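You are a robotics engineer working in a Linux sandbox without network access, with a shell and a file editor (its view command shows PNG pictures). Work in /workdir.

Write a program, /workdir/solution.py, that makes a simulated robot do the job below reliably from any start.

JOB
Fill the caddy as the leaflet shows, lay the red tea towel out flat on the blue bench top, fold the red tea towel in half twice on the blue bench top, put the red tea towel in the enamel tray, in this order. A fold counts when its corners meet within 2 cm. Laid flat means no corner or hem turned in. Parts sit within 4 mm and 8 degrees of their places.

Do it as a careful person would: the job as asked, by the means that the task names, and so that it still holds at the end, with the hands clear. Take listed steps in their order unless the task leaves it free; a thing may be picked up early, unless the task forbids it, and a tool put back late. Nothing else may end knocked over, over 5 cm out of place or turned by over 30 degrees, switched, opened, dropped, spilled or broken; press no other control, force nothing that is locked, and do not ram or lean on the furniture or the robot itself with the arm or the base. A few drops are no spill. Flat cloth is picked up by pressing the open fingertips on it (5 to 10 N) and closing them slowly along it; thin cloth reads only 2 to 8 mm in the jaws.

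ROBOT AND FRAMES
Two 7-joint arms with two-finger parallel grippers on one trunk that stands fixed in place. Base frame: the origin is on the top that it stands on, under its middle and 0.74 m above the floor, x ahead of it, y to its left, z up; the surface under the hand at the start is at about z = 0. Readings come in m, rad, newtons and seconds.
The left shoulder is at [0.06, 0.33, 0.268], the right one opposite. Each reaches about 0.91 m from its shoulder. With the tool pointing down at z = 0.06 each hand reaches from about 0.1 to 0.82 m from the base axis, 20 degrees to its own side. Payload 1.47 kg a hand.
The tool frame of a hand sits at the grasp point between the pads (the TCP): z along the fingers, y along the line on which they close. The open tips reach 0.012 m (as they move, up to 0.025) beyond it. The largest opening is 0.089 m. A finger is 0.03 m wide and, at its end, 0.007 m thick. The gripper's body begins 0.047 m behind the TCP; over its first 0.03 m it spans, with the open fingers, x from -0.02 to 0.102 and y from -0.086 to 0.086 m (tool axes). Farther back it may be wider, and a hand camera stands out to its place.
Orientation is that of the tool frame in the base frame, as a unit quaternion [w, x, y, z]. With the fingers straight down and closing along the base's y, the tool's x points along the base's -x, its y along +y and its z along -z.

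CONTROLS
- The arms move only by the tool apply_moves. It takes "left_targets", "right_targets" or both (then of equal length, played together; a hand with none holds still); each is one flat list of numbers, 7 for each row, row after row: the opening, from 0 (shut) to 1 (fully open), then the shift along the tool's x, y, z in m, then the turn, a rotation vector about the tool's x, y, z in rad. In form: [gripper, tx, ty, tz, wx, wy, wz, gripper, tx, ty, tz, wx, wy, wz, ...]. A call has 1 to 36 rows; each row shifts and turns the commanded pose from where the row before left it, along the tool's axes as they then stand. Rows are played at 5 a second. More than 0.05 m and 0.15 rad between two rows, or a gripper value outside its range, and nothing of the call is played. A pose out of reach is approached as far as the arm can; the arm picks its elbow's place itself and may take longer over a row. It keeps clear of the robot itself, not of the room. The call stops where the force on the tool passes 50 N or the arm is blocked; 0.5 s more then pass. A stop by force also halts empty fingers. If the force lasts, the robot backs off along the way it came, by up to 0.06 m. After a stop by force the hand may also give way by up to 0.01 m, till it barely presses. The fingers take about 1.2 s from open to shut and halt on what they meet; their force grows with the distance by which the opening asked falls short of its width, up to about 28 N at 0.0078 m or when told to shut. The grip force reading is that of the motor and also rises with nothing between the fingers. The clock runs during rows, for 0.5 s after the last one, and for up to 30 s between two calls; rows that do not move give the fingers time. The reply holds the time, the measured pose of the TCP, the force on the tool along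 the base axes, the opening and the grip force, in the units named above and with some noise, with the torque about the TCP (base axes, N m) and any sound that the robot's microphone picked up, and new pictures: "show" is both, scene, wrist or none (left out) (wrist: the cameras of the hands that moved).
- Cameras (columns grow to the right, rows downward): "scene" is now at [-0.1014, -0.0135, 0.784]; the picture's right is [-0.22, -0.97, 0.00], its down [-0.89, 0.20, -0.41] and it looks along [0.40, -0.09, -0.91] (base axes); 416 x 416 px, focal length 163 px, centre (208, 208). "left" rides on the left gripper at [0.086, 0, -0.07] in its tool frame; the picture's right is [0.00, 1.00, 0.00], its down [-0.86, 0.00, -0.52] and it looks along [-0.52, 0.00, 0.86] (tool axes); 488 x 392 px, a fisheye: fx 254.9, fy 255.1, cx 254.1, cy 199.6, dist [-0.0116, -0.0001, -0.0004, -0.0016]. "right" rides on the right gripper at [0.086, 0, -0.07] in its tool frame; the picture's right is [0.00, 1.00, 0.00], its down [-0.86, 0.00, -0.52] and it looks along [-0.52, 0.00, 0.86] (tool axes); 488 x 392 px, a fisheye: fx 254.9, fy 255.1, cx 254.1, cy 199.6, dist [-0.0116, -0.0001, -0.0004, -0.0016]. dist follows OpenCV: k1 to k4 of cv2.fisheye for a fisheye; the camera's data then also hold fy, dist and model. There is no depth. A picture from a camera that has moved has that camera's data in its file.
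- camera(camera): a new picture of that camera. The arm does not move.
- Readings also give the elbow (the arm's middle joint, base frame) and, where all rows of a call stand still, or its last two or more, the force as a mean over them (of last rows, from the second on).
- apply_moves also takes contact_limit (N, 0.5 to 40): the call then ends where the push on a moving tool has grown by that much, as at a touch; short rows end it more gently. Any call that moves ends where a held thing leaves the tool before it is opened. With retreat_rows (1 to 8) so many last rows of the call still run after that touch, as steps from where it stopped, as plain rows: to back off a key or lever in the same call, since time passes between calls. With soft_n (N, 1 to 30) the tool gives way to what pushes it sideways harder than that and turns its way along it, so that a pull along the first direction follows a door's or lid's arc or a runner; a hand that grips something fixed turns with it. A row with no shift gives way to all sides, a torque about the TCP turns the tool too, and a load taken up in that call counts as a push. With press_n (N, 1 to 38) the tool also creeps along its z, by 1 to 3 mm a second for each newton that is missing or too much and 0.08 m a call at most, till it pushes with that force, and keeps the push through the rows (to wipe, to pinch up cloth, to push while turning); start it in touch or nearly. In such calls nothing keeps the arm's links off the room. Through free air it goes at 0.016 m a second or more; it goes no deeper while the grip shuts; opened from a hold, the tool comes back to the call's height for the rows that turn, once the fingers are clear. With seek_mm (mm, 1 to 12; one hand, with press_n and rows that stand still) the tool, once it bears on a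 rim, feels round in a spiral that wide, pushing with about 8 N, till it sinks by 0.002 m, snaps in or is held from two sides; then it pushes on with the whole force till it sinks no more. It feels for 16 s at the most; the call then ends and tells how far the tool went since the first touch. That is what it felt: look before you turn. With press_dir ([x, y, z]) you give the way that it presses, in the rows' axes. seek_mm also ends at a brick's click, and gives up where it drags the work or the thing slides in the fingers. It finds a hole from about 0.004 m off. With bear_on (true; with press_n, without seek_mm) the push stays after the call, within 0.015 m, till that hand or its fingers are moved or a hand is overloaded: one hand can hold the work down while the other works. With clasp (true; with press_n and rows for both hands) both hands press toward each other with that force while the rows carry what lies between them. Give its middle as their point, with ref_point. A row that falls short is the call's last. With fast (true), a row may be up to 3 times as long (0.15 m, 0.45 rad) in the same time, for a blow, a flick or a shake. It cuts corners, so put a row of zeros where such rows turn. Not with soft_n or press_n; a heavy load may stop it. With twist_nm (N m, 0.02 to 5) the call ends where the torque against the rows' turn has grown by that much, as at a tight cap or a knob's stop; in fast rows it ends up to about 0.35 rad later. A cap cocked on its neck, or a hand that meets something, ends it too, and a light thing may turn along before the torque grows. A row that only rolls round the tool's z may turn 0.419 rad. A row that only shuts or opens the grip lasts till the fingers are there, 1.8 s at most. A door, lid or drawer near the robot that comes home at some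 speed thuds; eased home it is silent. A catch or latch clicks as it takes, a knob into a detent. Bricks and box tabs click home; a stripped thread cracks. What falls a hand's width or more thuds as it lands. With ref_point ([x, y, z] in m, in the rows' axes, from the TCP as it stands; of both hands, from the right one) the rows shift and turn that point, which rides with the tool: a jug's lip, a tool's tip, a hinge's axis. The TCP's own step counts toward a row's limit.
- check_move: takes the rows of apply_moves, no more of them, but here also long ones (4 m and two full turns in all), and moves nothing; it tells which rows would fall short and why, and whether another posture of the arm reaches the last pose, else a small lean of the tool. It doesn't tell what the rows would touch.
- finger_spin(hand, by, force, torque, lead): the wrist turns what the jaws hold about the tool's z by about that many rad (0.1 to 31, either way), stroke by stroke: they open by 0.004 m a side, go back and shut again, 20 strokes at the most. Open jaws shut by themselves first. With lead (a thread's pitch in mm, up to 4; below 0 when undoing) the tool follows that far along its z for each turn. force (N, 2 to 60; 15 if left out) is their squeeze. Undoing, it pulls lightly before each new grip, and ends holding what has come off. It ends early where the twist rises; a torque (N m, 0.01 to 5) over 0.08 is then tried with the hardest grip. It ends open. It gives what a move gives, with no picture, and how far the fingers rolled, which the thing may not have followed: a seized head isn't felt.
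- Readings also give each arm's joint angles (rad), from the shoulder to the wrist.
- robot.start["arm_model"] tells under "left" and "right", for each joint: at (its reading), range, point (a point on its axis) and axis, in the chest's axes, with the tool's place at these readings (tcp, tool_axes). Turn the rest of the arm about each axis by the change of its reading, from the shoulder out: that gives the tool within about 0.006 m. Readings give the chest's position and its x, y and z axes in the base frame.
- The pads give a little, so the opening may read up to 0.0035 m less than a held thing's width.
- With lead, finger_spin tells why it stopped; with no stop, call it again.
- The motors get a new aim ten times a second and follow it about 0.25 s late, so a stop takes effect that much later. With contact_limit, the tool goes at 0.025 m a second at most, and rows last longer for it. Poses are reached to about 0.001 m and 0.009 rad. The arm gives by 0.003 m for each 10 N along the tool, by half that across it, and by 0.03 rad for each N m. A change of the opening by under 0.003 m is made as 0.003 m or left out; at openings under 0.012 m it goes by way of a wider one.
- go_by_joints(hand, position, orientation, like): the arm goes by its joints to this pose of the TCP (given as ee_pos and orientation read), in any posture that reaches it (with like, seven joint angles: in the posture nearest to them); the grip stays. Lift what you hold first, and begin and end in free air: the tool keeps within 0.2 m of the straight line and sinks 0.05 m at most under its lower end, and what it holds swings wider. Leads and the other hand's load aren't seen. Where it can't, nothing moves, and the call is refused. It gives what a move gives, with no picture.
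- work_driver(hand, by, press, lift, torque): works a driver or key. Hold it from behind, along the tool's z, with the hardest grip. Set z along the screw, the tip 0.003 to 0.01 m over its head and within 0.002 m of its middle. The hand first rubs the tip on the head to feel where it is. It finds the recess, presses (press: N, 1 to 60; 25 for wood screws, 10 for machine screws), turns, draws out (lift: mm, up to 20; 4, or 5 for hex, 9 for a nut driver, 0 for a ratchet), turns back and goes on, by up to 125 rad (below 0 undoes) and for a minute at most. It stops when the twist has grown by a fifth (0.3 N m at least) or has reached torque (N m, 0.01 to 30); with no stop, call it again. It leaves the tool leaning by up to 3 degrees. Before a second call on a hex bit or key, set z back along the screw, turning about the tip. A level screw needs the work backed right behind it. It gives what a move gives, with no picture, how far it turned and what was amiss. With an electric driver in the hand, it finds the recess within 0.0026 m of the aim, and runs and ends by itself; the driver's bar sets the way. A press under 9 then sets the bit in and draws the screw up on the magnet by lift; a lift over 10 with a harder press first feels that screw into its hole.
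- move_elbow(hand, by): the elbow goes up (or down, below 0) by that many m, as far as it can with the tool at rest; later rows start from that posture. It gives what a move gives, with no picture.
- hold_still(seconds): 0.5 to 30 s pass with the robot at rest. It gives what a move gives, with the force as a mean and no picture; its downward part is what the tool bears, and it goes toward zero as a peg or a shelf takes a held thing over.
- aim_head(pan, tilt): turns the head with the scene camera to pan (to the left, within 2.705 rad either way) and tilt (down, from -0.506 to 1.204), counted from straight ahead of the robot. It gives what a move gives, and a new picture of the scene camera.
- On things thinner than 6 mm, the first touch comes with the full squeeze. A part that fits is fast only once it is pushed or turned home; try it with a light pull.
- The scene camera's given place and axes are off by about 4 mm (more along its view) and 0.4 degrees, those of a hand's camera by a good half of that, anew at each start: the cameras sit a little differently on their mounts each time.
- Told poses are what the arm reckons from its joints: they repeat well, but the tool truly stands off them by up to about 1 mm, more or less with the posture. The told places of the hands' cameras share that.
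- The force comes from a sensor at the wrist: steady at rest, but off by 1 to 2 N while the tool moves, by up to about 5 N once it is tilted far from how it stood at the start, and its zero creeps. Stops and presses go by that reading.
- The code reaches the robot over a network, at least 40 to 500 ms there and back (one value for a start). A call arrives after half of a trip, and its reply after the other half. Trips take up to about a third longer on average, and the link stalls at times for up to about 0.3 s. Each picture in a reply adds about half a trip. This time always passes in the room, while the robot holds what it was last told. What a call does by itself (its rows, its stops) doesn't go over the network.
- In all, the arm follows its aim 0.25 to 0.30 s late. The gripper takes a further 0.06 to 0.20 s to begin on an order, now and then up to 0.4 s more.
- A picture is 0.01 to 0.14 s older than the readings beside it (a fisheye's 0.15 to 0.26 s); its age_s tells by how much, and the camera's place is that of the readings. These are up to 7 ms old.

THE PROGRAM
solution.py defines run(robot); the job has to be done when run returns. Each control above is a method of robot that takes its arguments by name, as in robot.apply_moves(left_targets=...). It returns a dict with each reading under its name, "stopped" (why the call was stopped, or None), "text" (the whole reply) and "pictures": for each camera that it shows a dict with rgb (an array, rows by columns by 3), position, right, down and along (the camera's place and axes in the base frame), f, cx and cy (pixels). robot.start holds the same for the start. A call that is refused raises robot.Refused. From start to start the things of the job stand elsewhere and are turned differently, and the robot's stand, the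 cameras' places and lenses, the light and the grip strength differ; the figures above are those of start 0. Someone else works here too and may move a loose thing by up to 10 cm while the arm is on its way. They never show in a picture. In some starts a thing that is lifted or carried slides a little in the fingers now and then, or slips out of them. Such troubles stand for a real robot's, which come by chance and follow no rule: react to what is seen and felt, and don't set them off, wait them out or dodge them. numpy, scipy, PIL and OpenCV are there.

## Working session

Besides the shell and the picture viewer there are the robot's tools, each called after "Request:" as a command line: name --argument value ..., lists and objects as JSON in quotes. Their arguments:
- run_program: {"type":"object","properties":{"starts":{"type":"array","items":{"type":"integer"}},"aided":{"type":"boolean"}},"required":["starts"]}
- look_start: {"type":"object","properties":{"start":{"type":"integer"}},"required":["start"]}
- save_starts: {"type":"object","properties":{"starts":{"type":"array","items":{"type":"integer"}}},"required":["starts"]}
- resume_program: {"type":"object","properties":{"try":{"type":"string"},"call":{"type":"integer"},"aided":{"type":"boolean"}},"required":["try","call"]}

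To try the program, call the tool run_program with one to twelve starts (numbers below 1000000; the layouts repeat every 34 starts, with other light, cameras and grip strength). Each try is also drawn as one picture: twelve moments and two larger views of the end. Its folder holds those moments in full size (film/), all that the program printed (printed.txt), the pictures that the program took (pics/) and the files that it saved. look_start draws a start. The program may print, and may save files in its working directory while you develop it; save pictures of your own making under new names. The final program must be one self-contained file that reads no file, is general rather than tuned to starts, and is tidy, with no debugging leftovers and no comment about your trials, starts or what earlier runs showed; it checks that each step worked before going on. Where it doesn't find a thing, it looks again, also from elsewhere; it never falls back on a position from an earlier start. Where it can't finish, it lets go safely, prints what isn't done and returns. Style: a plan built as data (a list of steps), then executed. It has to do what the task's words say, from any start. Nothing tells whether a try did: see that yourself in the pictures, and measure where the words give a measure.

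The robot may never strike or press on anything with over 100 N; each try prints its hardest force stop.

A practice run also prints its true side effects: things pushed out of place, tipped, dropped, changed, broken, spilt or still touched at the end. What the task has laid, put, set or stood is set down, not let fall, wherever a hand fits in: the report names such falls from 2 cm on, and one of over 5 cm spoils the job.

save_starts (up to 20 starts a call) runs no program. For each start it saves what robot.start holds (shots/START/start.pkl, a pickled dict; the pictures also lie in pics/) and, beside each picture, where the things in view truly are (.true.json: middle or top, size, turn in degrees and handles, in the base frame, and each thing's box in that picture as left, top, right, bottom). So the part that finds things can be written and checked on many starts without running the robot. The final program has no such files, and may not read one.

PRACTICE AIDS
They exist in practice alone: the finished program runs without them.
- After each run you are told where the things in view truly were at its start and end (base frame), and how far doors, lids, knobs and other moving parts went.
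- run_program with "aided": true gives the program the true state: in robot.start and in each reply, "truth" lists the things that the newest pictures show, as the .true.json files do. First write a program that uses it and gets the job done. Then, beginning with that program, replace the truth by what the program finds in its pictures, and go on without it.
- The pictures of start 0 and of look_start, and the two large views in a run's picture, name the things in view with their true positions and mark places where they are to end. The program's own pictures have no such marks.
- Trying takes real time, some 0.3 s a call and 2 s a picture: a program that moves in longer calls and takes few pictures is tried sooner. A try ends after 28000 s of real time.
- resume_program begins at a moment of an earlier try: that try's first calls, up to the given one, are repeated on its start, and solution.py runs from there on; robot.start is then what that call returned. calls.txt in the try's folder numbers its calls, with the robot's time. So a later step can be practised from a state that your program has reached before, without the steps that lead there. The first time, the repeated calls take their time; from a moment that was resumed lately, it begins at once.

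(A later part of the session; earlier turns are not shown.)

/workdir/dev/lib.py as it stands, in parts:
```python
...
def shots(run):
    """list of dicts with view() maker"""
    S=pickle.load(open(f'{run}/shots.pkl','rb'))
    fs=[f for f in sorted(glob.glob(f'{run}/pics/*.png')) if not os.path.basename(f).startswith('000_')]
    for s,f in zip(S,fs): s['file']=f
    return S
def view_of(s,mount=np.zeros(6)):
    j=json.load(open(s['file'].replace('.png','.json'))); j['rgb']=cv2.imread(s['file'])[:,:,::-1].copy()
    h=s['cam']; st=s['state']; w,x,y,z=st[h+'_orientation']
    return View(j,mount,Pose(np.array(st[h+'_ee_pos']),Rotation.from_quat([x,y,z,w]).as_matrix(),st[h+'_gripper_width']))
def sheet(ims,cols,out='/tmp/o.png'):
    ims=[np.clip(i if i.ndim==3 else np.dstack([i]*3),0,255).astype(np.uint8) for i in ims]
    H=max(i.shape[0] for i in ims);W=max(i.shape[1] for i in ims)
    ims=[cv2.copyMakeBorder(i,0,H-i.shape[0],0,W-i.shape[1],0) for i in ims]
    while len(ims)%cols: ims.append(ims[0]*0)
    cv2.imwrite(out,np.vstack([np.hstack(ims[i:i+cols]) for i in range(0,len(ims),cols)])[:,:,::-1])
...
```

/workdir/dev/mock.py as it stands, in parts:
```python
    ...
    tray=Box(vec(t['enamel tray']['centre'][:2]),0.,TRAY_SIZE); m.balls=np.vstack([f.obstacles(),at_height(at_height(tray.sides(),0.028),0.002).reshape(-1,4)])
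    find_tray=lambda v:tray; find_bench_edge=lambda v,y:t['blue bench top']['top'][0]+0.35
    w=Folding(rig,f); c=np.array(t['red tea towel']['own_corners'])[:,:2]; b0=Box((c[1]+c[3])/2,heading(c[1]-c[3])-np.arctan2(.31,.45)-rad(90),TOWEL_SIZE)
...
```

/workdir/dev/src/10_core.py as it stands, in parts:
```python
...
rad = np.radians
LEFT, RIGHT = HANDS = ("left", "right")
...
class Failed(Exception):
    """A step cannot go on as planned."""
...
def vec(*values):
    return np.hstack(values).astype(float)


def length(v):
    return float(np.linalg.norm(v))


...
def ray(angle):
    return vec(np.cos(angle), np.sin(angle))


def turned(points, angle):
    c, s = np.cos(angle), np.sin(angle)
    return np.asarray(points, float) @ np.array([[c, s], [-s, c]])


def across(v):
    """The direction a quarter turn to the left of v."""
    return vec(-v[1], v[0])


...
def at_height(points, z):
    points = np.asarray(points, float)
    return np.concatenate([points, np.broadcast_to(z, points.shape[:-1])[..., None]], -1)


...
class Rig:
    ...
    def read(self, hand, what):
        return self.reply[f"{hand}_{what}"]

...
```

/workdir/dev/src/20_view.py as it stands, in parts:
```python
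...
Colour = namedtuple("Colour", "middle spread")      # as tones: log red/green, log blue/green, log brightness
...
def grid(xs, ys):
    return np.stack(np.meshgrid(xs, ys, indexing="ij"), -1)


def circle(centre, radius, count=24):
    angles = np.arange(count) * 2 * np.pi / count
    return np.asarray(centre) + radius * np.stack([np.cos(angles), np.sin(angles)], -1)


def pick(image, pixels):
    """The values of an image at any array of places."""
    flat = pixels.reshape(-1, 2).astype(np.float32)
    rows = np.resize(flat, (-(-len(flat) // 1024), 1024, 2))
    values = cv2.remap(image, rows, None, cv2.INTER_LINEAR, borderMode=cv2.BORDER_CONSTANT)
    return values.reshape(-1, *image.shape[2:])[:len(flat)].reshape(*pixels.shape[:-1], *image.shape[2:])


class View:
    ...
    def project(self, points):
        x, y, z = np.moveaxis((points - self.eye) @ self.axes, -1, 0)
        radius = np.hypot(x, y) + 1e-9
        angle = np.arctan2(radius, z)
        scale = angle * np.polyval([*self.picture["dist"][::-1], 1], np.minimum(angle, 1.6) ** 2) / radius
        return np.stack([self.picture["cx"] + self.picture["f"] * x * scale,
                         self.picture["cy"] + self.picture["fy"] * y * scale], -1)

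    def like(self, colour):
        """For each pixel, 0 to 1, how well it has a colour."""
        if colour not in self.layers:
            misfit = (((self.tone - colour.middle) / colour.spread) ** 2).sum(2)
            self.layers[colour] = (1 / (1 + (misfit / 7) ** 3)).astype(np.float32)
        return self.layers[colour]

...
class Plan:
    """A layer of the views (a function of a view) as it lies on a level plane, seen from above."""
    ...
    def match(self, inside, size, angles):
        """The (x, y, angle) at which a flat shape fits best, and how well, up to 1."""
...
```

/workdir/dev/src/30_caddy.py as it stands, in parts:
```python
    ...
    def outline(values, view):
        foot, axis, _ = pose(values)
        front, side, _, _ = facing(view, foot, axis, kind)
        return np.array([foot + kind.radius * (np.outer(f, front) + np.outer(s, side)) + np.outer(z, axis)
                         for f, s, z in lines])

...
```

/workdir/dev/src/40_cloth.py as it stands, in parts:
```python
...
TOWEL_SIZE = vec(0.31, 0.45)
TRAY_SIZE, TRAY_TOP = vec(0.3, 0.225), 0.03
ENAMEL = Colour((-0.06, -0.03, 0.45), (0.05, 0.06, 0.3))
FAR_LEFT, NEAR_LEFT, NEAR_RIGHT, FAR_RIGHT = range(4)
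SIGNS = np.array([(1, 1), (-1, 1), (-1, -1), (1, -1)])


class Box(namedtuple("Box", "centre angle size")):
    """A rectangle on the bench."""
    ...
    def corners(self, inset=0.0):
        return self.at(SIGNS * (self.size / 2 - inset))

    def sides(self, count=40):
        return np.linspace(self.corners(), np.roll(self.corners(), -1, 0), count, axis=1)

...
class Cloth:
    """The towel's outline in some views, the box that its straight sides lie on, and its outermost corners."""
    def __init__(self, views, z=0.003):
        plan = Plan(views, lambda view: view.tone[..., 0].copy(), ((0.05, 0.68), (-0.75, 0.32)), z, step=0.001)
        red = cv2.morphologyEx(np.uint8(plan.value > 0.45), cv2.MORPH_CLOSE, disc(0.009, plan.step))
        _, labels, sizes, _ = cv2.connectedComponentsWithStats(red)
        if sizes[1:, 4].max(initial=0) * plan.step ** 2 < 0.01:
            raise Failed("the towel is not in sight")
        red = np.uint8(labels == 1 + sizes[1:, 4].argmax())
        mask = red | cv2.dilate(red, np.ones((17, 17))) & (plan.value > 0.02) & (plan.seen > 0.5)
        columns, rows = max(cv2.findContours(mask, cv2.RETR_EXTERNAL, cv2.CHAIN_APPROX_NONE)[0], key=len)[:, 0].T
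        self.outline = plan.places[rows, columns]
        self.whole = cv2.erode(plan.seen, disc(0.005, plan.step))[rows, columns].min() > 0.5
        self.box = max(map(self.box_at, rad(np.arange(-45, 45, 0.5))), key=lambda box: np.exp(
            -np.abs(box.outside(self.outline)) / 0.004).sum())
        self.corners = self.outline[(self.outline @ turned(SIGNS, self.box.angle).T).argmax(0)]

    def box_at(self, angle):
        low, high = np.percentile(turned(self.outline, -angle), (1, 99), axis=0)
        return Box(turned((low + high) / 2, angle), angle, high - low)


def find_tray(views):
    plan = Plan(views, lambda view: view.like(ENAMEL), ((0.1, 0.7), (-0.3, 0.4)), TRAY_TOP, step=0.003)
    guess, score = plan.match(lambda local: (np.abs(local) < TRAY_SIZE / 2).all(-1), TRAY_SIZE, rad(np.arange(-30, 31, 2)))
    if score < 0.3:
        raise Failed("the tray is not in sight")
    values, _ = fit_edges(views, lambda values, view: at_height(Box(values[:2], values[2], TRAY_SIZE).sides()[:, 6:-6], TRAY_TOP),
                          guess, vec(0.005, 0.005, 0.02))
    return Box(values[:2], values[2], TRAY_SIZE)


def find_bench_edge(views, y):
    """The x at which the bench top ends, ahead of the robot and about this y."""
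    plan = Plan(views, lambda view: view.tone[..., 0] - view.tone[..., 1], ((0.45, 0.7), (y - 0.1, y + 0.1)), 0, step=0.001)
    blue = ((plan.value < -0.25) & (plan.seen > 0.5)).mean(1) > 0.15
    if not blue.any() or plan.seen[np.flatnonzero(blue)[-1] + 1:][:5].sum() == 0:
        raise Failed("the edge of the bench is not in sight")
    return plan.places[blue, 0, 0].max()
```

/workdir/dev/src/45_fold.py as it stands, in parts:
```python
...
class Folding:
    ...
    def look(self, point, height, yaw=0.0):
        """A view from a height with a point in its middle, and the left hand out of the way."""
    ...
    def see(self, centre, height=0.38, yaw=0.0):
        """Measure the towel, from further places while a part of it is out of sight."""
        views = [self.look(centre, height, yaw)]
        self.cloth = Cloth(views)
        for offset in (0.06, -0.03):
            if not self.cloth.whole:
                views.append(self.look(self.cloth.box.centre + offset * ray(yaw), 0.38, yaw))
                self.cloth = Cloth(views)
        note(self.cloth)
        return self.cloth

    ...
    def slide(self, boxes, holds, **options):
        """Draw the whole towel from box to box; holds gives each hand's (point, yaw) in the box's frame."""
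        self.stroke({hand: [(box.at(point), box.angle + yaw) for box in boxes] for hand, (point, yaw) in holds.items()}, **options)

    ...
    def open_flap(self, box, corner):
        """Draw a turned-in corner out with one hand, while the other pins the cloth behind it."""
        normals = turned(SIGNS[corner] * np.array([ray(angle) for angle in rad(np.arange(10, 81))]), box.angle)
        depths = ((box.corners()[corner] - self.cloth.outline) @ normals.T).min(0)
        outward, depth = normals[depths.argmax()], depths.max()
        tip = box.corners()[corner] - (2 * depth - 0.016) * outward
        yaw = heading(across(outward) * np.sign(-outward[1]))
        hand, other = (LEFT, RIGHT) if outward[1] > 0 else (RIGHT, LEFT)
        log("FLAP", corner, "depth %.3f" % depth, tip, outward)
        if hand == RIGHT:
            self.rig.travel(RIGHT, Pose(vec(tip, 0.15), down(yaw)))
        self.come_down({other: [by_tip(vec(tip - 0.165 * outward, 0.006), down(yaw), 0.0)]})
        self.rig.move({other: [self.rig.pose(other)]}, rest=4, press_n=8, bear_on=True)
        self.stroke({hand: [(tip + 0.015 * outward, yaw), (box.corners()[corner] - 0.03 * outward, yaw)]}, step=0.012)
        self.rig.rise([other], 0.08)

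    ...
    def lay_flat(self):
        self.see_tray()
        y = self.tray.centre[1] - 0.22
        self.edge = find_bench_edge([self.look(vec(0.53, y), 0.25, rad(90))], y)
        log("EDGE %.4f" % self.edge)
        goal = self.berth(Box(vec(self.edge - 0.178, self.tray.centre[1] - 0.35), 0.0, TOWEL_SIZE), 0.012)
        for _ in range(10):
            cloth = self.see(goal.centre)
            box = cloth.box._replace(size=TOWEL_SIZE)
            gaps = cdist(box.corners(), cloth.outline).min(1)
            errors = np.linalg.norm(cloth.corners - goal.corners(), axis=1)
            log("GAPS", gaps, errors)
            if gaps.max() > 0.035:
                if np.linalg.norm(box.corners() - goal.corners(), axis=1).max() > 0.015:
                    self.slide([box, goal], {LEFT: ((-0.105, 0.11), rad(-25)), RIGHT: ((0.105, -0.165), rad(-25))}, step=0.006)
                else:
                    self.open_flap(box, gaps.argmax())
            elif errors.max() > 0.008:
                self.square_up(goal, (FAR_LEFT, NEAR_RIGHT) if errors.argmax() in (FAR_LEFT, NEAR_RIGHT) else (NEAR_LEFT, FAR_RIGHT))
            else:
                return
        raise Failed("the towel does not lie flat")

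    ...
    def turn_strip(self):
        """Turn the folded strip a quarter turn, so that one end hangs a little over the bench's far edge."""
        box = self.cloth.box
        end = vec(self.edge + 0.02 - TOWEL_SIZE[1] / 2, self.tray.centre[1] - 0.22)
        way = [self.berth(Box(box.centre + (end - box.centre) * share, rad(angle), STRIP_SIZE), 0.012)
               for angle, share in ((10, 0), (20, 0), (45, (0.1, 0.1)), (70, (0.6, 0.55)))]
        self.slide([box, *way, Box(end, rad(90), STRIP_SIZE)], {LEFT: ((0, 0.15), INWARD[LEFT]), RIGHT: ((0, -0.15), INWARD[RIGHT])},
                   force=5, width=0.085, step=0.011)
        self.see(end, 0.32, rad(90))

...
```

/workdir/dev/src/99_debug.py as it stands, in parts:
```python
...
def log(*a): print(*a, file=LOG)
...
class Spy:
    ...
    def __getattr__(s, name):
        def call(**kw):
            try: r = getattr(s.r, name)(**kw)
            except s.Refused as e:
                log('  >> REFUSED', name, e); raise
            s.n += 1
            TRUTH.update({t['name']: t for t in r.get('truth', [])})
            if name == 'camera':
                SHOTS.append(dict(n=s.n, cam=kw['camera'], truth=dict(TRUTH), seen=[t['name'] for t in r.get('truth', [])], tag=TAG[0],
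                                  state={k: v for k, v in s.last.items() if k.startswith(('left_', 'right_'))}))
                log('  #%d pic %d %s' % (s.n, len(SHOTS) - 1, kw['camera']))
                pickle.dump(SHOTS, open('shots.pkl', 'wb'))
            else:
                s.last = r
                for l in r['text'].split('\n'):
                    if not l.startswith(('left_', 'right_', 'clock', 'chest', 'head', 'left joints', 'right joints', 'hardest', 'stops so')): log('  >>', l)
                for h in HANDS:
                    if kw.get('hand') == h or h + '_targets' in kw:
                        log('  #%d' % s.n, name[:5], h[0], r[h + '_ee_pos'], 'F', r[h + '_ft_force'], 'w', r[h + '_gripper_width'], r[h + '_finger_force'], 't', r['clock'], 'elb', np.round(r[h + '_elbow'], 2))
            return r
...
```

```bash
cd /workdir; cat > dev/tl.sh <<'E'
#!/bin/bash
# towel log without the per-call lines
for d in "$@"; do echo "== $d"; sed -n '/^STEP/,$p' runs/$d/log.txt | grep -v '^  #\|^  File\|^    \|^  >> *$' | cut -c1-200; done
E
chmod +x dev/tl.sh; dev/tl.sh 064_start29 064_start2 064_start7; grep -c TROUBLE runs/064*/log.txt; grep DEPTH runs/064_start{29,7}/log.txt | cut -d: -f2 | tr '\n' ' '
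```

```text
== 064_start29
STEP lay_flat call 98
TRAY (array([-4.5,  4.1]), np.float64(-0.23797661983946375))
EDGE 0.5970
BERTH [ 0.419  -0.3009] room 0.012
TOWEL lay_flat  [[452, -250, 2], [188, -98, 4], [370, -319, 2], [569, -489, 4]] open 0.72 top 0.025 gaps 01 304 32 261 | 03 266 12 286 02 107 13 545
  SEEN True [ 0.376  -0.2931] 9.5 [0.3126 0.4507] [[496, -161], [186, -97], [239, -392], [565, -487]]
GAPS [0.1113 0.0002 0.1285 0.0024] [0.1155 0.0808 0.1362 0.0399]
TOWEL lay_flat  [[492, -271, 2], [260, -79, 3], [402, -328, 2], [578, -524, 5]] open 0.71 top 0.026 gaps 01 301 32 263 | 03 267 12 286 02 106 13 546
  SEEN True [ 0.4159 -0.3013] -0.5 [0.3197 0.4458] [[548, -190], [259, -78], [260, -379], [573, -523]]
GAPS [0.1133 0.0021 0.1237 0.0026] [0.117  0.0054 0.1469 0.003 ]
FLAP 2 depth 0.121 [ 0.3839 -0.3362] [-0.5519 -0.8339]
TOWEL lay_flat  [[497, -274, 2], [254, -104, 1], [258, -538, 2], [564, -525, 1]] open 0.83 top 0.024 gaps 01 296 32 306 | 03 259 12 434 02 356 13 522
  SEEN True [ 0.4056 -0.3236] -1.0 [0.3113 0.4381] [[549, -191], [255, -103], [255, -537], [556, -523]]
GAPS [0.0885 0.0065 0.0122 0.0267] [0.1178 0.0286 0.0143 0.0182]
TOWEL lay_flat  [[503, -266, 3], [270, -81, 1], [272, -532, 3], [580, -505, 1]] open 0.83 top 0.025 gaps 01 297 32 309 | 03 251 12 451 02 352 13 525
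  SEEN True [ 0.4196 -0.3109] -2.0 [0.32   0.4534] [[557, -184], [270, -81], [268, -531], [571, -503]]
GAPS [0.0947 0.0007 0.0102 0.0362] [0.1094 0.0079 0.0065 0.0231]
TOWEL lay_flat  [[505, -261, 3], [269, -74, 2], [278, -530, 3], [586, -489, 1]] open 0.84 top 0.023 gaps 01 301 32 310 | 03 241 12 456 02 351 13 522
  SEEN True [ 0.411  -0.2936] 3.5 [0.3158 0.4581] [[558, -177], [268, -73], [275, -530], [581, -486]]
GAPS [0.1086 0.0234 0.003  0.0192] [0.1024 0.0049 0.0117 0.0405]
TOWEL lay_flat  [[506, -260, 2], [272, -75, 2], [275, -528, 3], [584, -505, 1]] open 0.84 top 0.023 gaps 01 298 32 309 | 03 257 12 453 02 353 13 531
  SEEN True [ 0.4106 -0.295 ] 3.0 [0.3142 0.4563] [[558, -176], [271, -75], [272, -528], [578, -501]]
GAPS [0.1063 0.026  0.0035 0.0083] [0.1014 0.0071 0.0083 0.0252]
TOWEL lay_flat  [[512, -265, 2], [281, -75, 2], [273, -527, 3], [582, -517, 1]] open 0.86 top 0.023 gaps 01 299 32 309 | 03 261 12 452 02 354 13 534
  SEEN True [ 0.414  -0.2979] 2.0 [0.3143 0.4557] [[565, -180], [279, -77], [271, -527], [577, -512]]
GAPS [0.1051 0.0269 0.0038 0.0038] [0.1045 0.015  0.0071 0.0142]
TOWEL lay_flat  [[515, -269, 2], [287, -75, 2], [272, -527, 3], [581, -523, 1]] open 0.85 top 0.023 gaps 01 299 32 309 | 03 262 12 452 02 354 13 535
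  SEEN True [ 0.4164 -0.2997] 1.0 [0.3157 0.4573] [[570, -185], [286, -75], [270, -528], [575, -518]]
GAPS [0.1052 0.0268 0.003  0.003 ] [0.1092 0.022  0.0064 0.0079]
FLAP 0 depth 0.102 [ 0.4942 -0.2445] [0.3907 0.9205]
TOWEL lay_flat  [[593, -141, 26], [301, -68, 1], [280, -520, 3], [592, -495, 1]] open 0.9 top 0.032 gaps 01 302 32 313 | 03 354 12 452 02 492 13 516
  SEEN True [ 0.4408 -0.3048] -5.5 [0.3225 0.4594] [[592, -115], [307, -63], [278, -520], [585, -493]]
GAPS [0.0313 0.0022 0.0115 0.0469] [0.0431 0.0449 0.0152 0.0347]
TOWEL lay_flat  [[572, -59, 7], [264, -76, 1], [283, -526, 4], [591, -486, 1]] open 0.95 top 0.015 gaps 01 308 32 310 | 03 427 12 450 02 549 13 524
  SEEN True [ 0.4239 -0.2948] 3.0 [0.3272 0.4509] [[569, -62], [265, -78], [282, -527], [586, -482]]
GAPS [0.0001 0.0069 0.0013 0.027 ] [0.0148 0.0023 0.018  0.0455]
CRASH Traceback (most recent call last):
<run_path>.Failed: the towel does not lie flat

== 064_start2
STEP lay_flat call 95
TRAY (array([-21.5,   3.1]), np.float64(0.011569443806614739))
EDGE 0.5990
BERTH [ 0.421  -0.2969] room 0.007
CRASH Traceback (most recent call last):
<run_path>.Failed: a pose is out of the right arm's reach

== 064_start7
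STEP lay_flat call 125
TRAY (array([-21.5,   5.2]), np.float64(0.260443504695472))
EDGE 0.5490
BERTH [ 0.371  -0.2998] room 0.012
CRASH Traceback (most recent call last):
<run_path>.Failed: a pose is out of the right arm's reach

runs/064_start2/log.txt:0
runs/064_start29/log.txt:0
runs/064_start6/log.txt:0
runs/064_start7/log.txt:2
DEPTH 0.0077 4 DEPTH 0.0082 4 DEPTH 0.0085 4 DEPTH 0.0341 4 DEPTH 0.0082 9 DEPTH 0.0321 4 DEPTH 0.0085 9 DEPTH 0.0081 4 DEPTH 0.0082 4 DEPTH 0.0127 4 DEPTH 0.0081 4 DEPTH 0.0081 4 DEPTH 0.0320 4 DEPTH 0.0078 9 DEPTH 0.0076 4 
```

```bash
cd /workdir; sed -i "s/SHOTS.append(dict(n=s.n,/SHOTS.append(dict(mount=RIG[0].mount[kw['camera']] if RIG[0] else None, n=s.n,/" dev/src/99_debug.py; cat > /tmp/a.py <<'E'
exec(open('dev/lib.py').read())
ims=[]
for r in ('064_start2','064_start7'):
    S=[s for s in shots('runs/'+r) if s['tag']=='lay_flat']
    for s in S[:3]:
        v=view_of(s); im=np.clip(v.rgb,0,255).astype(np.uint8).copy(); t=s['truth']['enamel tray']
        for p in v.project(at_height(Box(vec(t['centre'][:2]),0.,TRAY_SIZE).sides(12),0.03)).reshape(-1,2): cv2.circle(im,tuple(p.round().astype(int)),1,(255,0,0),-1)
        e=s['truth']['blue bench top']['top'][0]+.35
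        for p in v.project(np.array([[e,y,0] for y in np.arange(-.5,.2,.03)])): cv2.circle(im,tuple(p.round().astype(int)),1,(255,0,255),-1)
        ims.append(cv2.resize(im,None,fx=1.3,fy=1.3))
sheet(ims,3)
E
python3 /tmp/a.py
```

```text
(no output)
```

View /tmp/o.png

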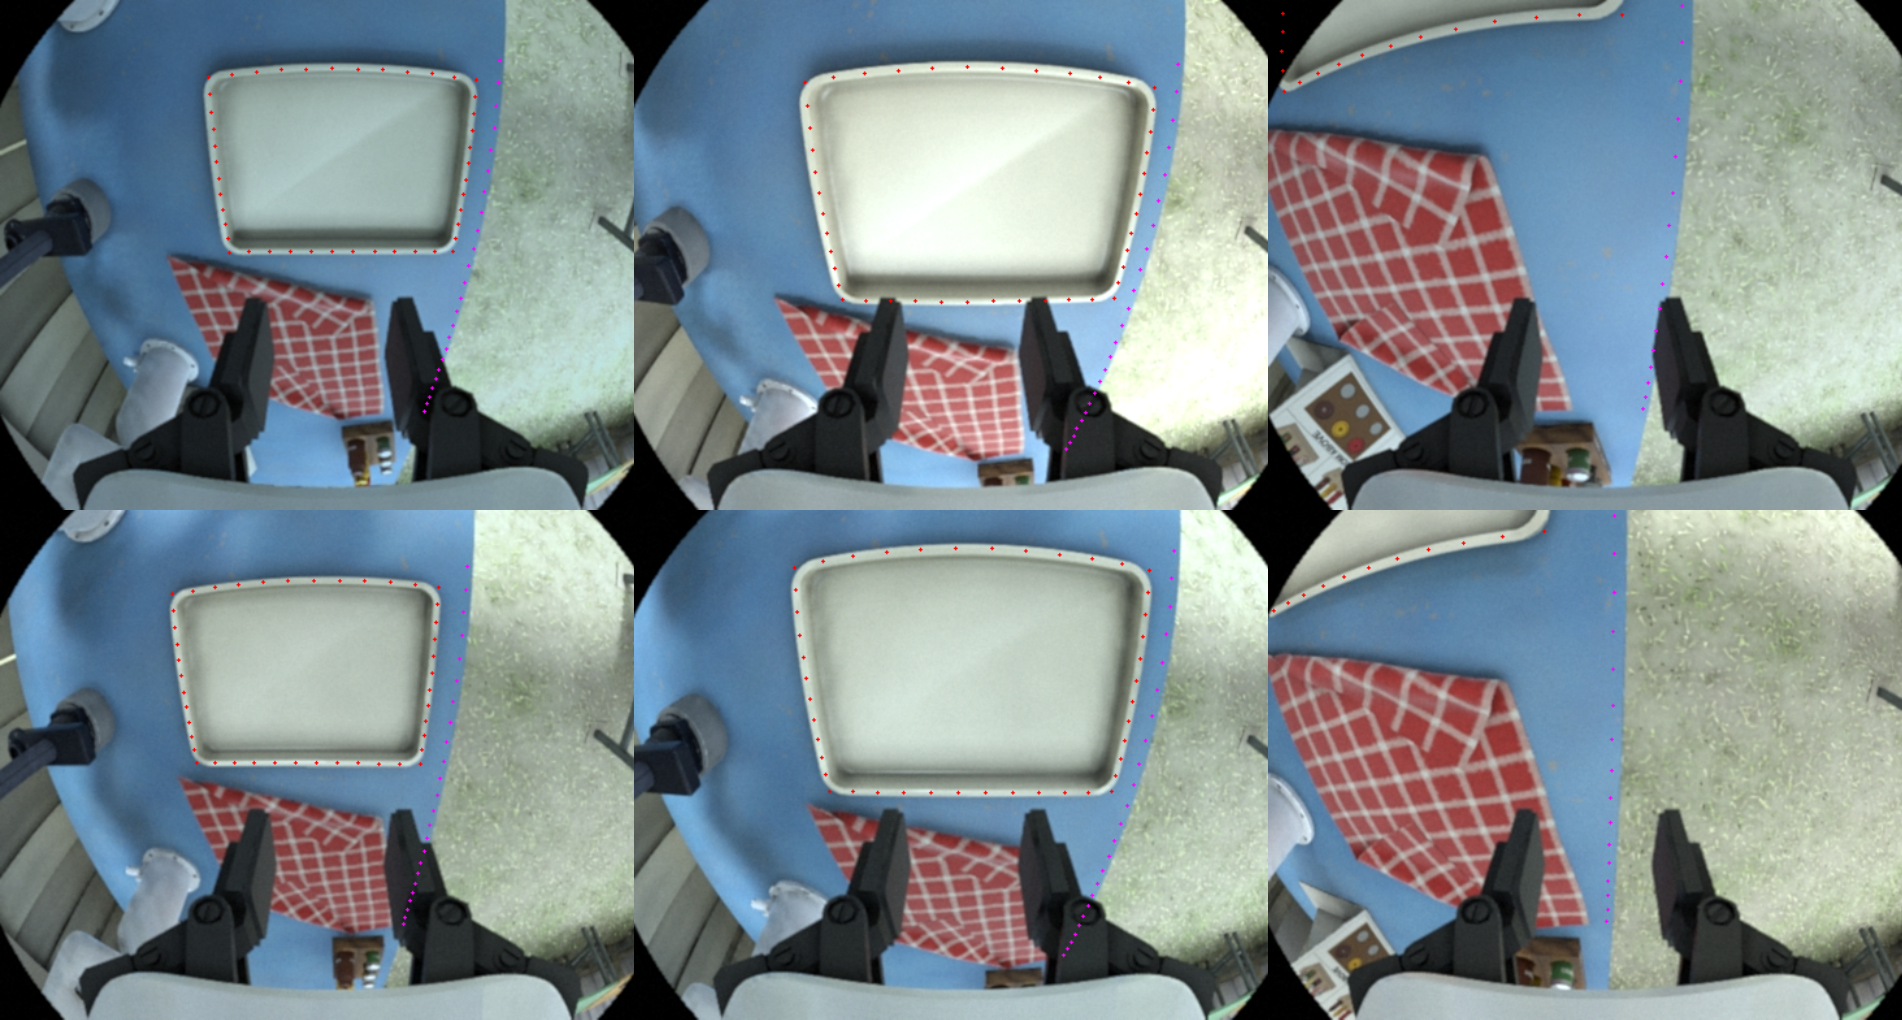

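```bash
cd /workdir; python3 - <<'E'
p='dev/src/40_cloth.py'; s=open(p).read()
a=s.index('def find_tray'); b=s.index('def find_bench_edge')
s=s[:a]+'''def find_tray(views):
    plan = Plan(views, lambda view: view.like(ENAMEL), ((0.1, 0.7), (-0.3, 0.4)), TRAY_TOP - 0.003)
    pose, score = plan.match(lambda local: (np.abs(local) < TRAY_SIZE / 2 + TRAY_LIP).all(-1), TRAY_SIZE,
                             rad(np.arange(-30, 31)))
    log("TRAY score %.2f" % score)
    if score < 0.3:
        raise Failed("the tray is not in sight")
    return Box(pose[:2], pose[2], TRAY_SIZE)


'''+s[b:]
s=s.replace("TRAY_SIZE, TRAY_TOP = vec(0.3, 0.225), 0.03","TRAY_SIZE, TRAY_TOP, TRAY_LIP = vec(0.3, 0.225), 0.03, 0.004")
s=s.replace("ENAMEL = Colour((-0.06, -0.03, 0.45), (0.05, 0.06, 0.3))","ENAMEL = Colour((-0.05, -0.04, 0.3), (0.06, 0.06, 0.8))")
open(p,'w').write(s)
p='dev/src/45_fold.py'; s=open(p).read()
s=s.replace('''        for offset in (0.06, -0.03):
            if not self.cloth.whole:
                views.append(self.look(self.cloth.box.centre + offset * ray(yaw), 0.38, yaw))
''','''        for side in (1, -1):
            if not self.cloth.whole:
                views.append(self.look(vec(0.4, centre[1] + 0.1 * side), 0.38, side * rad(90)))
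''')
a=s.index("        for _ in range(10):"); b=s.index("            elif errors.max() > 0.008")
s=s[:a]+'''        for attempt in range(10):
            cloth = self.see(goal.centre)
            box = cloth.box._replace(size=TOWEL_SIZE)
            gaps = cdist(box.corners(), cloth.outline).min(1)
            errors = np.linalg.norm(cloth.corners - goal.corners(), axis=1)
            log("GAPS", gaps, errors)
            if np.linalg.norm(box.corners() - goal.corners(), axis=1).max() > (0.05 if attempt else 0.008):
                self.slide([box, goal], {LEFT: ((-0.105, 0.11), rad(-25)), RIGHT: ((0.105, -0.165), rad(-25))}, step=0.006)
            elif gaps.max() > 0.05:
                self.open_flap(goal, gaps.argmax())
'''+s[b:]
s=s.replace("tip = box.corners()[corner] - (2 * depth - 0.016) * outward","tip = box.corners()[corner] - (2 * depth - 0.012) * outward")
s=s.replace("(box.corners()[corner] - 0.03 * outward, yaw)","(box.corners()[corner] - 0.04 * outward, yaw)")
s=s.replace("self.edge - 0.178","self.edge - 0.186").replace("self.edge + 0.02 - TOWEL_SIZE","self.edge + 0.012 - TOWEL_SIZE")
open(p,'w').write(s)
E
sed -i "s/\['top'\]\[0\]+0.35$/['top'][0]+0.358/" dev/mock.py
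cat > /tmp/a.py <<'E'
exec(open('dev/lib.py').read())
def log(*a): print(*a,end=' ')
for r in ('064_start2','064_start7','064_start6','064_start29'):
    S=[s for s in shots('runs/'+r) if s['tag']=='lay_flat']
    for s in S[:2]:
        b=find_tray([view_of(s)]); print((1000*(b.centre-s['truth']['enamel tray']['centre'][:2])).round(1),np.degrees(b.angle))
E
python3 /tmp/a.py; dev/tl.sh 064_start6 | grep -v SEEN | cut -c1-150
```

```text
TRAY score 0.80 [-3.  1.] -1.0
TRAY score 0.60 [-3.  3.] -1.0
TRAY score 0.78 [-1. -1.] -1.0
TRAY score 0.75 [-1. -1.] -1.0
TRAY score 0.74 [-3. -1.] 1.0
TRAY score 0.86 [-1.  3.] 0.0
TRAY score 0.68 [-3.  1.] -1.0
TRAY score 0.65 [-3.  1.] -1.0
== 064_start6
STEP lay_flat call 95
TRAY (array([-4.8, -3.5]), np.float64(-0.19005969319854807))
EDGE 0.5980
BERTH [ 0.42   -0.2085] room 0.012
TOWEL lay_flat  [[471, -161, 2], [216, 4, 4], [387, -227, 2], [575, -407, 3]] open 0.72 top 0.025 gaps 01 303 32 260 | 03 267 12 287 02 106 13 545
GAPS [0.1117 0.0021 0.1281 0.0033] [0.1076 0.0506 0.1421 0.028 ]
TOWEL lay_flat  [[492, -177, 2], [262, 16, 3], [404, -235, 2], [576, -431, 4]] open 0.72 top 0.026 gaps 01 300 32 260 | 03 267 12 288 02 105 13 546
GAPS [0.1127 0.0021 0.1238 0.0033] [0.1164 0.0021 0.1496 0.0056]
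FLAP 2 depth 0.121 [ 0.3875 -0.2444] [-0.5736 -0.8192]
TOWEL lay_flat  [[496, -180, 2], [257, -7, 1], [302, -363, 25], [557, -432, 1]] open 0.8 top 0.03 gaps 01 295 32 265 | 03 259 12 359 02 267 13 520
GAPS [0.0933 0.0119 0.0506 0.0225] [0.1172 0.024  0.0426 0.0243]
TOWEL lay_flat  [[499, -178, 2], [270, 9, 1], [266, -442, 1], [575, -418, 1]] open 0.84 top 0.025 gaps 01 295 32 309 | 03 251 12 451 02 352 13 524
GAPS [0.1063 0.0268 0.0053 0.0141] [0.1132 0.0112 0.0065 0.0192]
TOWEL lay_flat  [[505, -175, 2], [277, 13, 1], [269, -438, 2], [581, -419, 1]] open 0.84 top 0.024 gaps 01 295 32 312 | 03 255 12 451 02 353 13 528
GAPS [0.1073 0.0319 0.004  0.0072] [0.1085 0.0132 0.0046 0.0176]
TOWEL lay_flat  [[508, -175, 2], [281, 14, 1], [270, -436, 2], [581, -424, 1]] open 0.84 top 0.024 gaps 01 295 32 311 | 03 259 12 450 02 353 13 530
GAPS [0.1058 0.0302 0.005  0.005 ] [0.1071 0.0166 0.0043 0.0116]
TOWEL lay_flat  [[512, -176, 2], [288, 18, 1], [270, -433, 2], [582, -427, 1]] open 0.85 top 0.024 gaps 01 296 32 312 | 03 260 12 451 02 353 13 533
GAPS [0.1054 0.0291 0.0037 0.004 ] [0.1087 0.022  0.003  0.01  ]
FLAP 0 depth 0.101 [ 0.4919 -0.1513] [0.4067 0.9135]
TOWEL lay_flat  [[581, -62, 6], [291, 22, 1], [277, -430, 2], [589, -407, 1]] open 0.9 top 0.021 gaps 01 301 32 312 | 03 345 12 452 02 477 13 522
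GAPS [0.0255 0.009  0.0064 0.0308] [0.0363 0.0294 0.0111 0.0284]
TOWEL lay_flat  [[572, -28, 3], [288, 23, 1], [278, -414, 4], [587, -385, 1]] open 0.87 top 0.024 gaps 01 288 32 310 | 03 357 12 437 02 485 13 505
GAPS [0.0179 0.0176 0.009  0.0362] [0.0062 0.0261 0.0247 0.0531]
TOWEL lay_flat  [[576, -39, 3], [278, 12, 1], [274, -417, 4], [580, -399, 1]] open 0.88 top 0.02 gaps 01 302 32 306 | 03 360 12 429 02 483 13 510
GAPS [0.0162 0.0168 0.0108 0.0296] [0.0115 0.0147 0.0182 0.0366]
CRASH Traceback (most recent call last):
<run_path>.Failed: the towel does not lie flat
```

```bash
cd /workdir; cat > dev/pv.py <<'E'
# pv.py run tag i,j,k [cols] [scale] [x0,x1,y0,y1]: rectified views with the true corners
exec(open('/workdir/dev/lib.py').read())
def plan_im(s,area=(.16,.64,-.6,.06),step=.001,z=.003):
    v=view_of(s,s.get('mount') if s.get('mount') is not None else np.zeros(6))
    G=at_height(grid(np.arange(area[1],area[0],-step),np.arange(area[3],area[2],-step)),z)
    im=np.clip(pick(v.rgb,v.project(G)),0,255).astype(np.uint8).copy()
    t=s['truth'].get('red tea towel')
    if t:
        for k,c in enumerate(t['own_corners']):
            c=np.array(c); c=v.eye+(c-v.eye)*(v.eye[2]-z)/(v.eye[2]-c[2]); p=(int((area[3]-c[1])/step),int((area[1]-c[0])/step))
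            cv2.circle(im,p,3,[(0,255,0),(255,255,0),(0,255,255),(0,0,0)][k],1)
    return im
if __name__=='__main__':
    ims=[]; a=sys.argv
    for spec in a[1].split('+'):
        run,tag,idx=spec.split(':'); S=[s for s in shots('runs/'+run) if s['tag']==tag]
        for i in eval(idx+','): ims.append(plan_im(S[i],eval(a[4]) if len(a)>4 else (.16,.64,-.6,.06),float(a[3]) if len(a)>3 else .001))
    sheet(ims,int(a[2]))
E
python3 dev/pv.py 064_start6:lay_flat:5,6,10,11,12+064_start29:lay_flat:11 3
```

```text
(no output)
```

View /tmp/o.png

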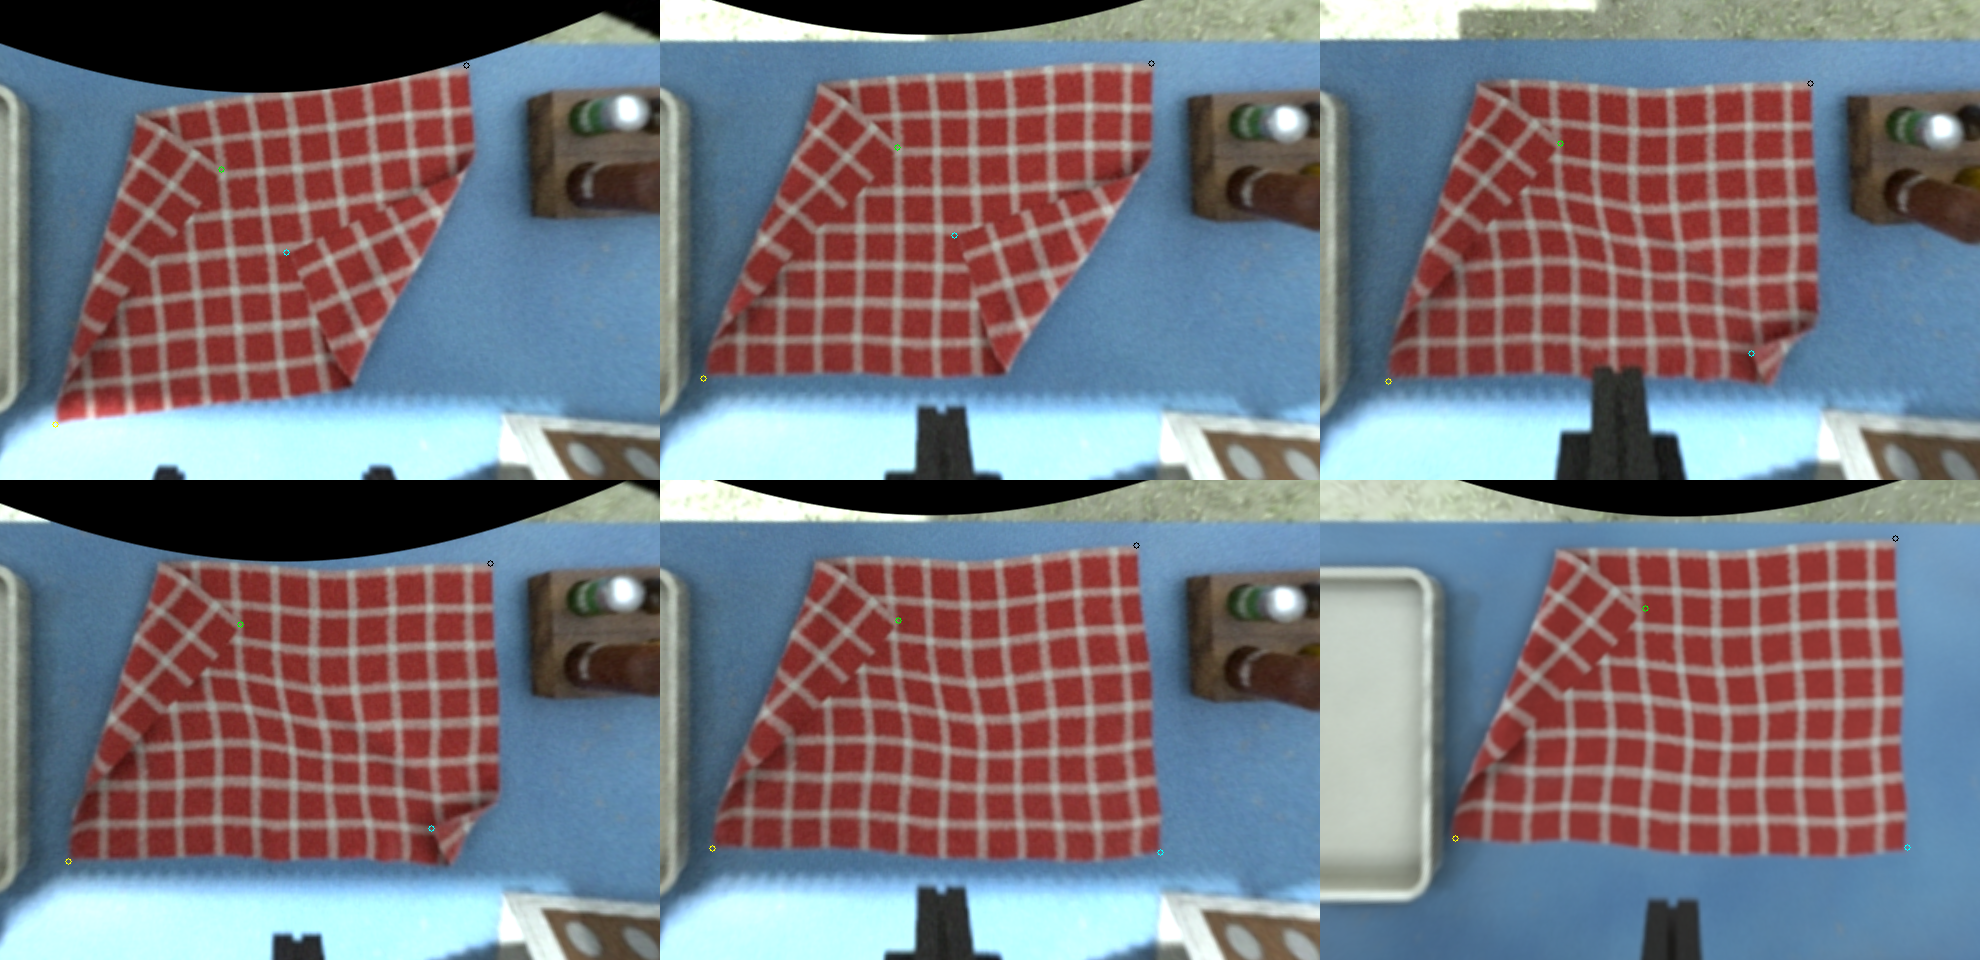

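```bash
cd /workdir; python3 - <<'E'
p='dev/src/40_cloth.py'; s=open(p).read()
s=s.replace('''        return Box(turned((low + high) / 2, angle), angle, high - low)
''','''        return Box(turned((low + high) / 2, angle), angle, high - low)

    def flap(self, index):
        """A corner that is turned in, mirrored over the fold that cuts it off the outline."""
        corner, angle = self.box.corners()[index], self.box.angle
        distances = np.linalg.norm(self.outline - corner, axis=1)
        near = self.outline[distances < 3 * distances.min() + 0.03]
        corner = turned((turned(near, -angle) * SIGNS[index]).max(0) * SIGNS[index], angle)
        normals = turned(SIGNS[index] * ray(rad(np.arange(10, 81))).reshape(2, -1).T, angle)
        depths = ((corner - self.raised_outline) @ normals.T).min(0)
        return Flap(depths.max(), corner, normals[depths.argmax()])
''')
s=s.replace('''        self.outline = plan.places[rows, columns]
''','''        self.outline = plan.places[rows, columns]
        eye = views[0].eye
        self.raised_outline = self.outline + (eye[:2] - self.outline) * FOLD_HEIGHT / eye[2]
''')
s=s.replace('''SIGNS = np.array([(1, 1), (-1, 1), (-1, -1), (1, -1)])
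''','''SIGNS = np.array([(1, 1), (-1, 1), (-1, -1), (1, -1)])
FOLD_HEIGHT = 0.01      # how high the bulge of a loose fold stands over the cloth
Flap = namedtuple("Flap", "depth corner outward")
''')
open(p,'w').write(s)
E
cat > /tmp/a.py <<'E'
exec(open('dev/lib.py').read())
for r,idx in (('064_start6',(6,10,11,12,-7,-6,-4,-2,-1)),('064_start29',(4,5,6,7,-3,-2,-1))):
    S=[s for s in shots('runs/'+r) if s['tag']=='lay_flat']
    for i in idx:
        C=Cloth([view_of(S[i])]); c=np.array(S[i]['truth']['red tea towel']['own_corners']); out=[]
        for k in range(4):
            f=C.flap(k); d=f.corner-c[k,:2]
            out.append('%3.0f'%(1000*f.depth)+(' (2d-t %3.0f lat %3.0f z %d)'%(1000*(2*f.depth-d@f.outward),1000*d@across(f.outward),1000*c[k,2]) if length(d)>0.02 else ''))
        print(r,i,C.whole,' | '.join(out))
E
python3 /tmp/a.py
```

```text
064_start6 6 False 115 (2d-t  22 lat  -3 z 2) |  12 | 128 (2d-t  12 lat  -4 z 2) |   9
064_start6 10 False  88 (2d-t  -6 lat  -5 z 2) |  12 |  46 (2d-t   4 lat   7 z 25) |   9
064_start6 11 False  88 (2d-t  -5 lat  -3 z 2) |  11 |  46 (2d-t   2 lat   6 z 25) |  10
064_start6 12 False 109 (2d-t  13 lat  19 z 2) |  15 |  17 |  12
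064_start6 -7 True 108 (2d-t  11 lat  25 z 2) |  14 |  16 |   9
064_start6 -6 False 108 (2d-t  10 lat  23 z 2) |  16 |  18 |   9
064_start6 -4 True 110 (2d-t  13 lat  25 z 2) |  14 |  16 |   9
064_start6 -2 True   9 (2d-t -25 lat  20 z 3) |  14 |  14 |  19
064_start6 -1 True   8 (2d-t -25 lat  18 z 3) |  10 |  15 |  17
064_start29 4 False 118 (2d-t  20 lat  22 z 2) |  10 | 137 (2d-t  24 lat  13 z 2) |   9
064_start29 5 False 113 (2d-t  16 lat  10 z 2) |  11 | 132 (2d-t  16 lat  -4 z 2) |   6
064_start29 6 False 117 (2d-t  20 lat   5 z 2) |  11 | 130 (2d-t  16 lat -10 z 2) |   9
064_start29 7 False  91 (2d-t  -7 lat   4 z 2) |  11 |  19 |  11
064_start29 -3 True 109 (2d-t  10 lat  27 z 2) |  14 |  16 |   9
064_start29 -2 True  23 (2d-t   2 lat  23 z 26) |  13 |  21 |  44 (2d-t  51 lat -14 z 1)
064_start29 -1 True  13 |  14 |  16 |  22
```

```bash
cd /workdir; python3 dev/pv.py 064_start6:lay_flat:-3,-2,-1+064_start29:lay_flat:-2,-1 3
```

```text
(no output)
```

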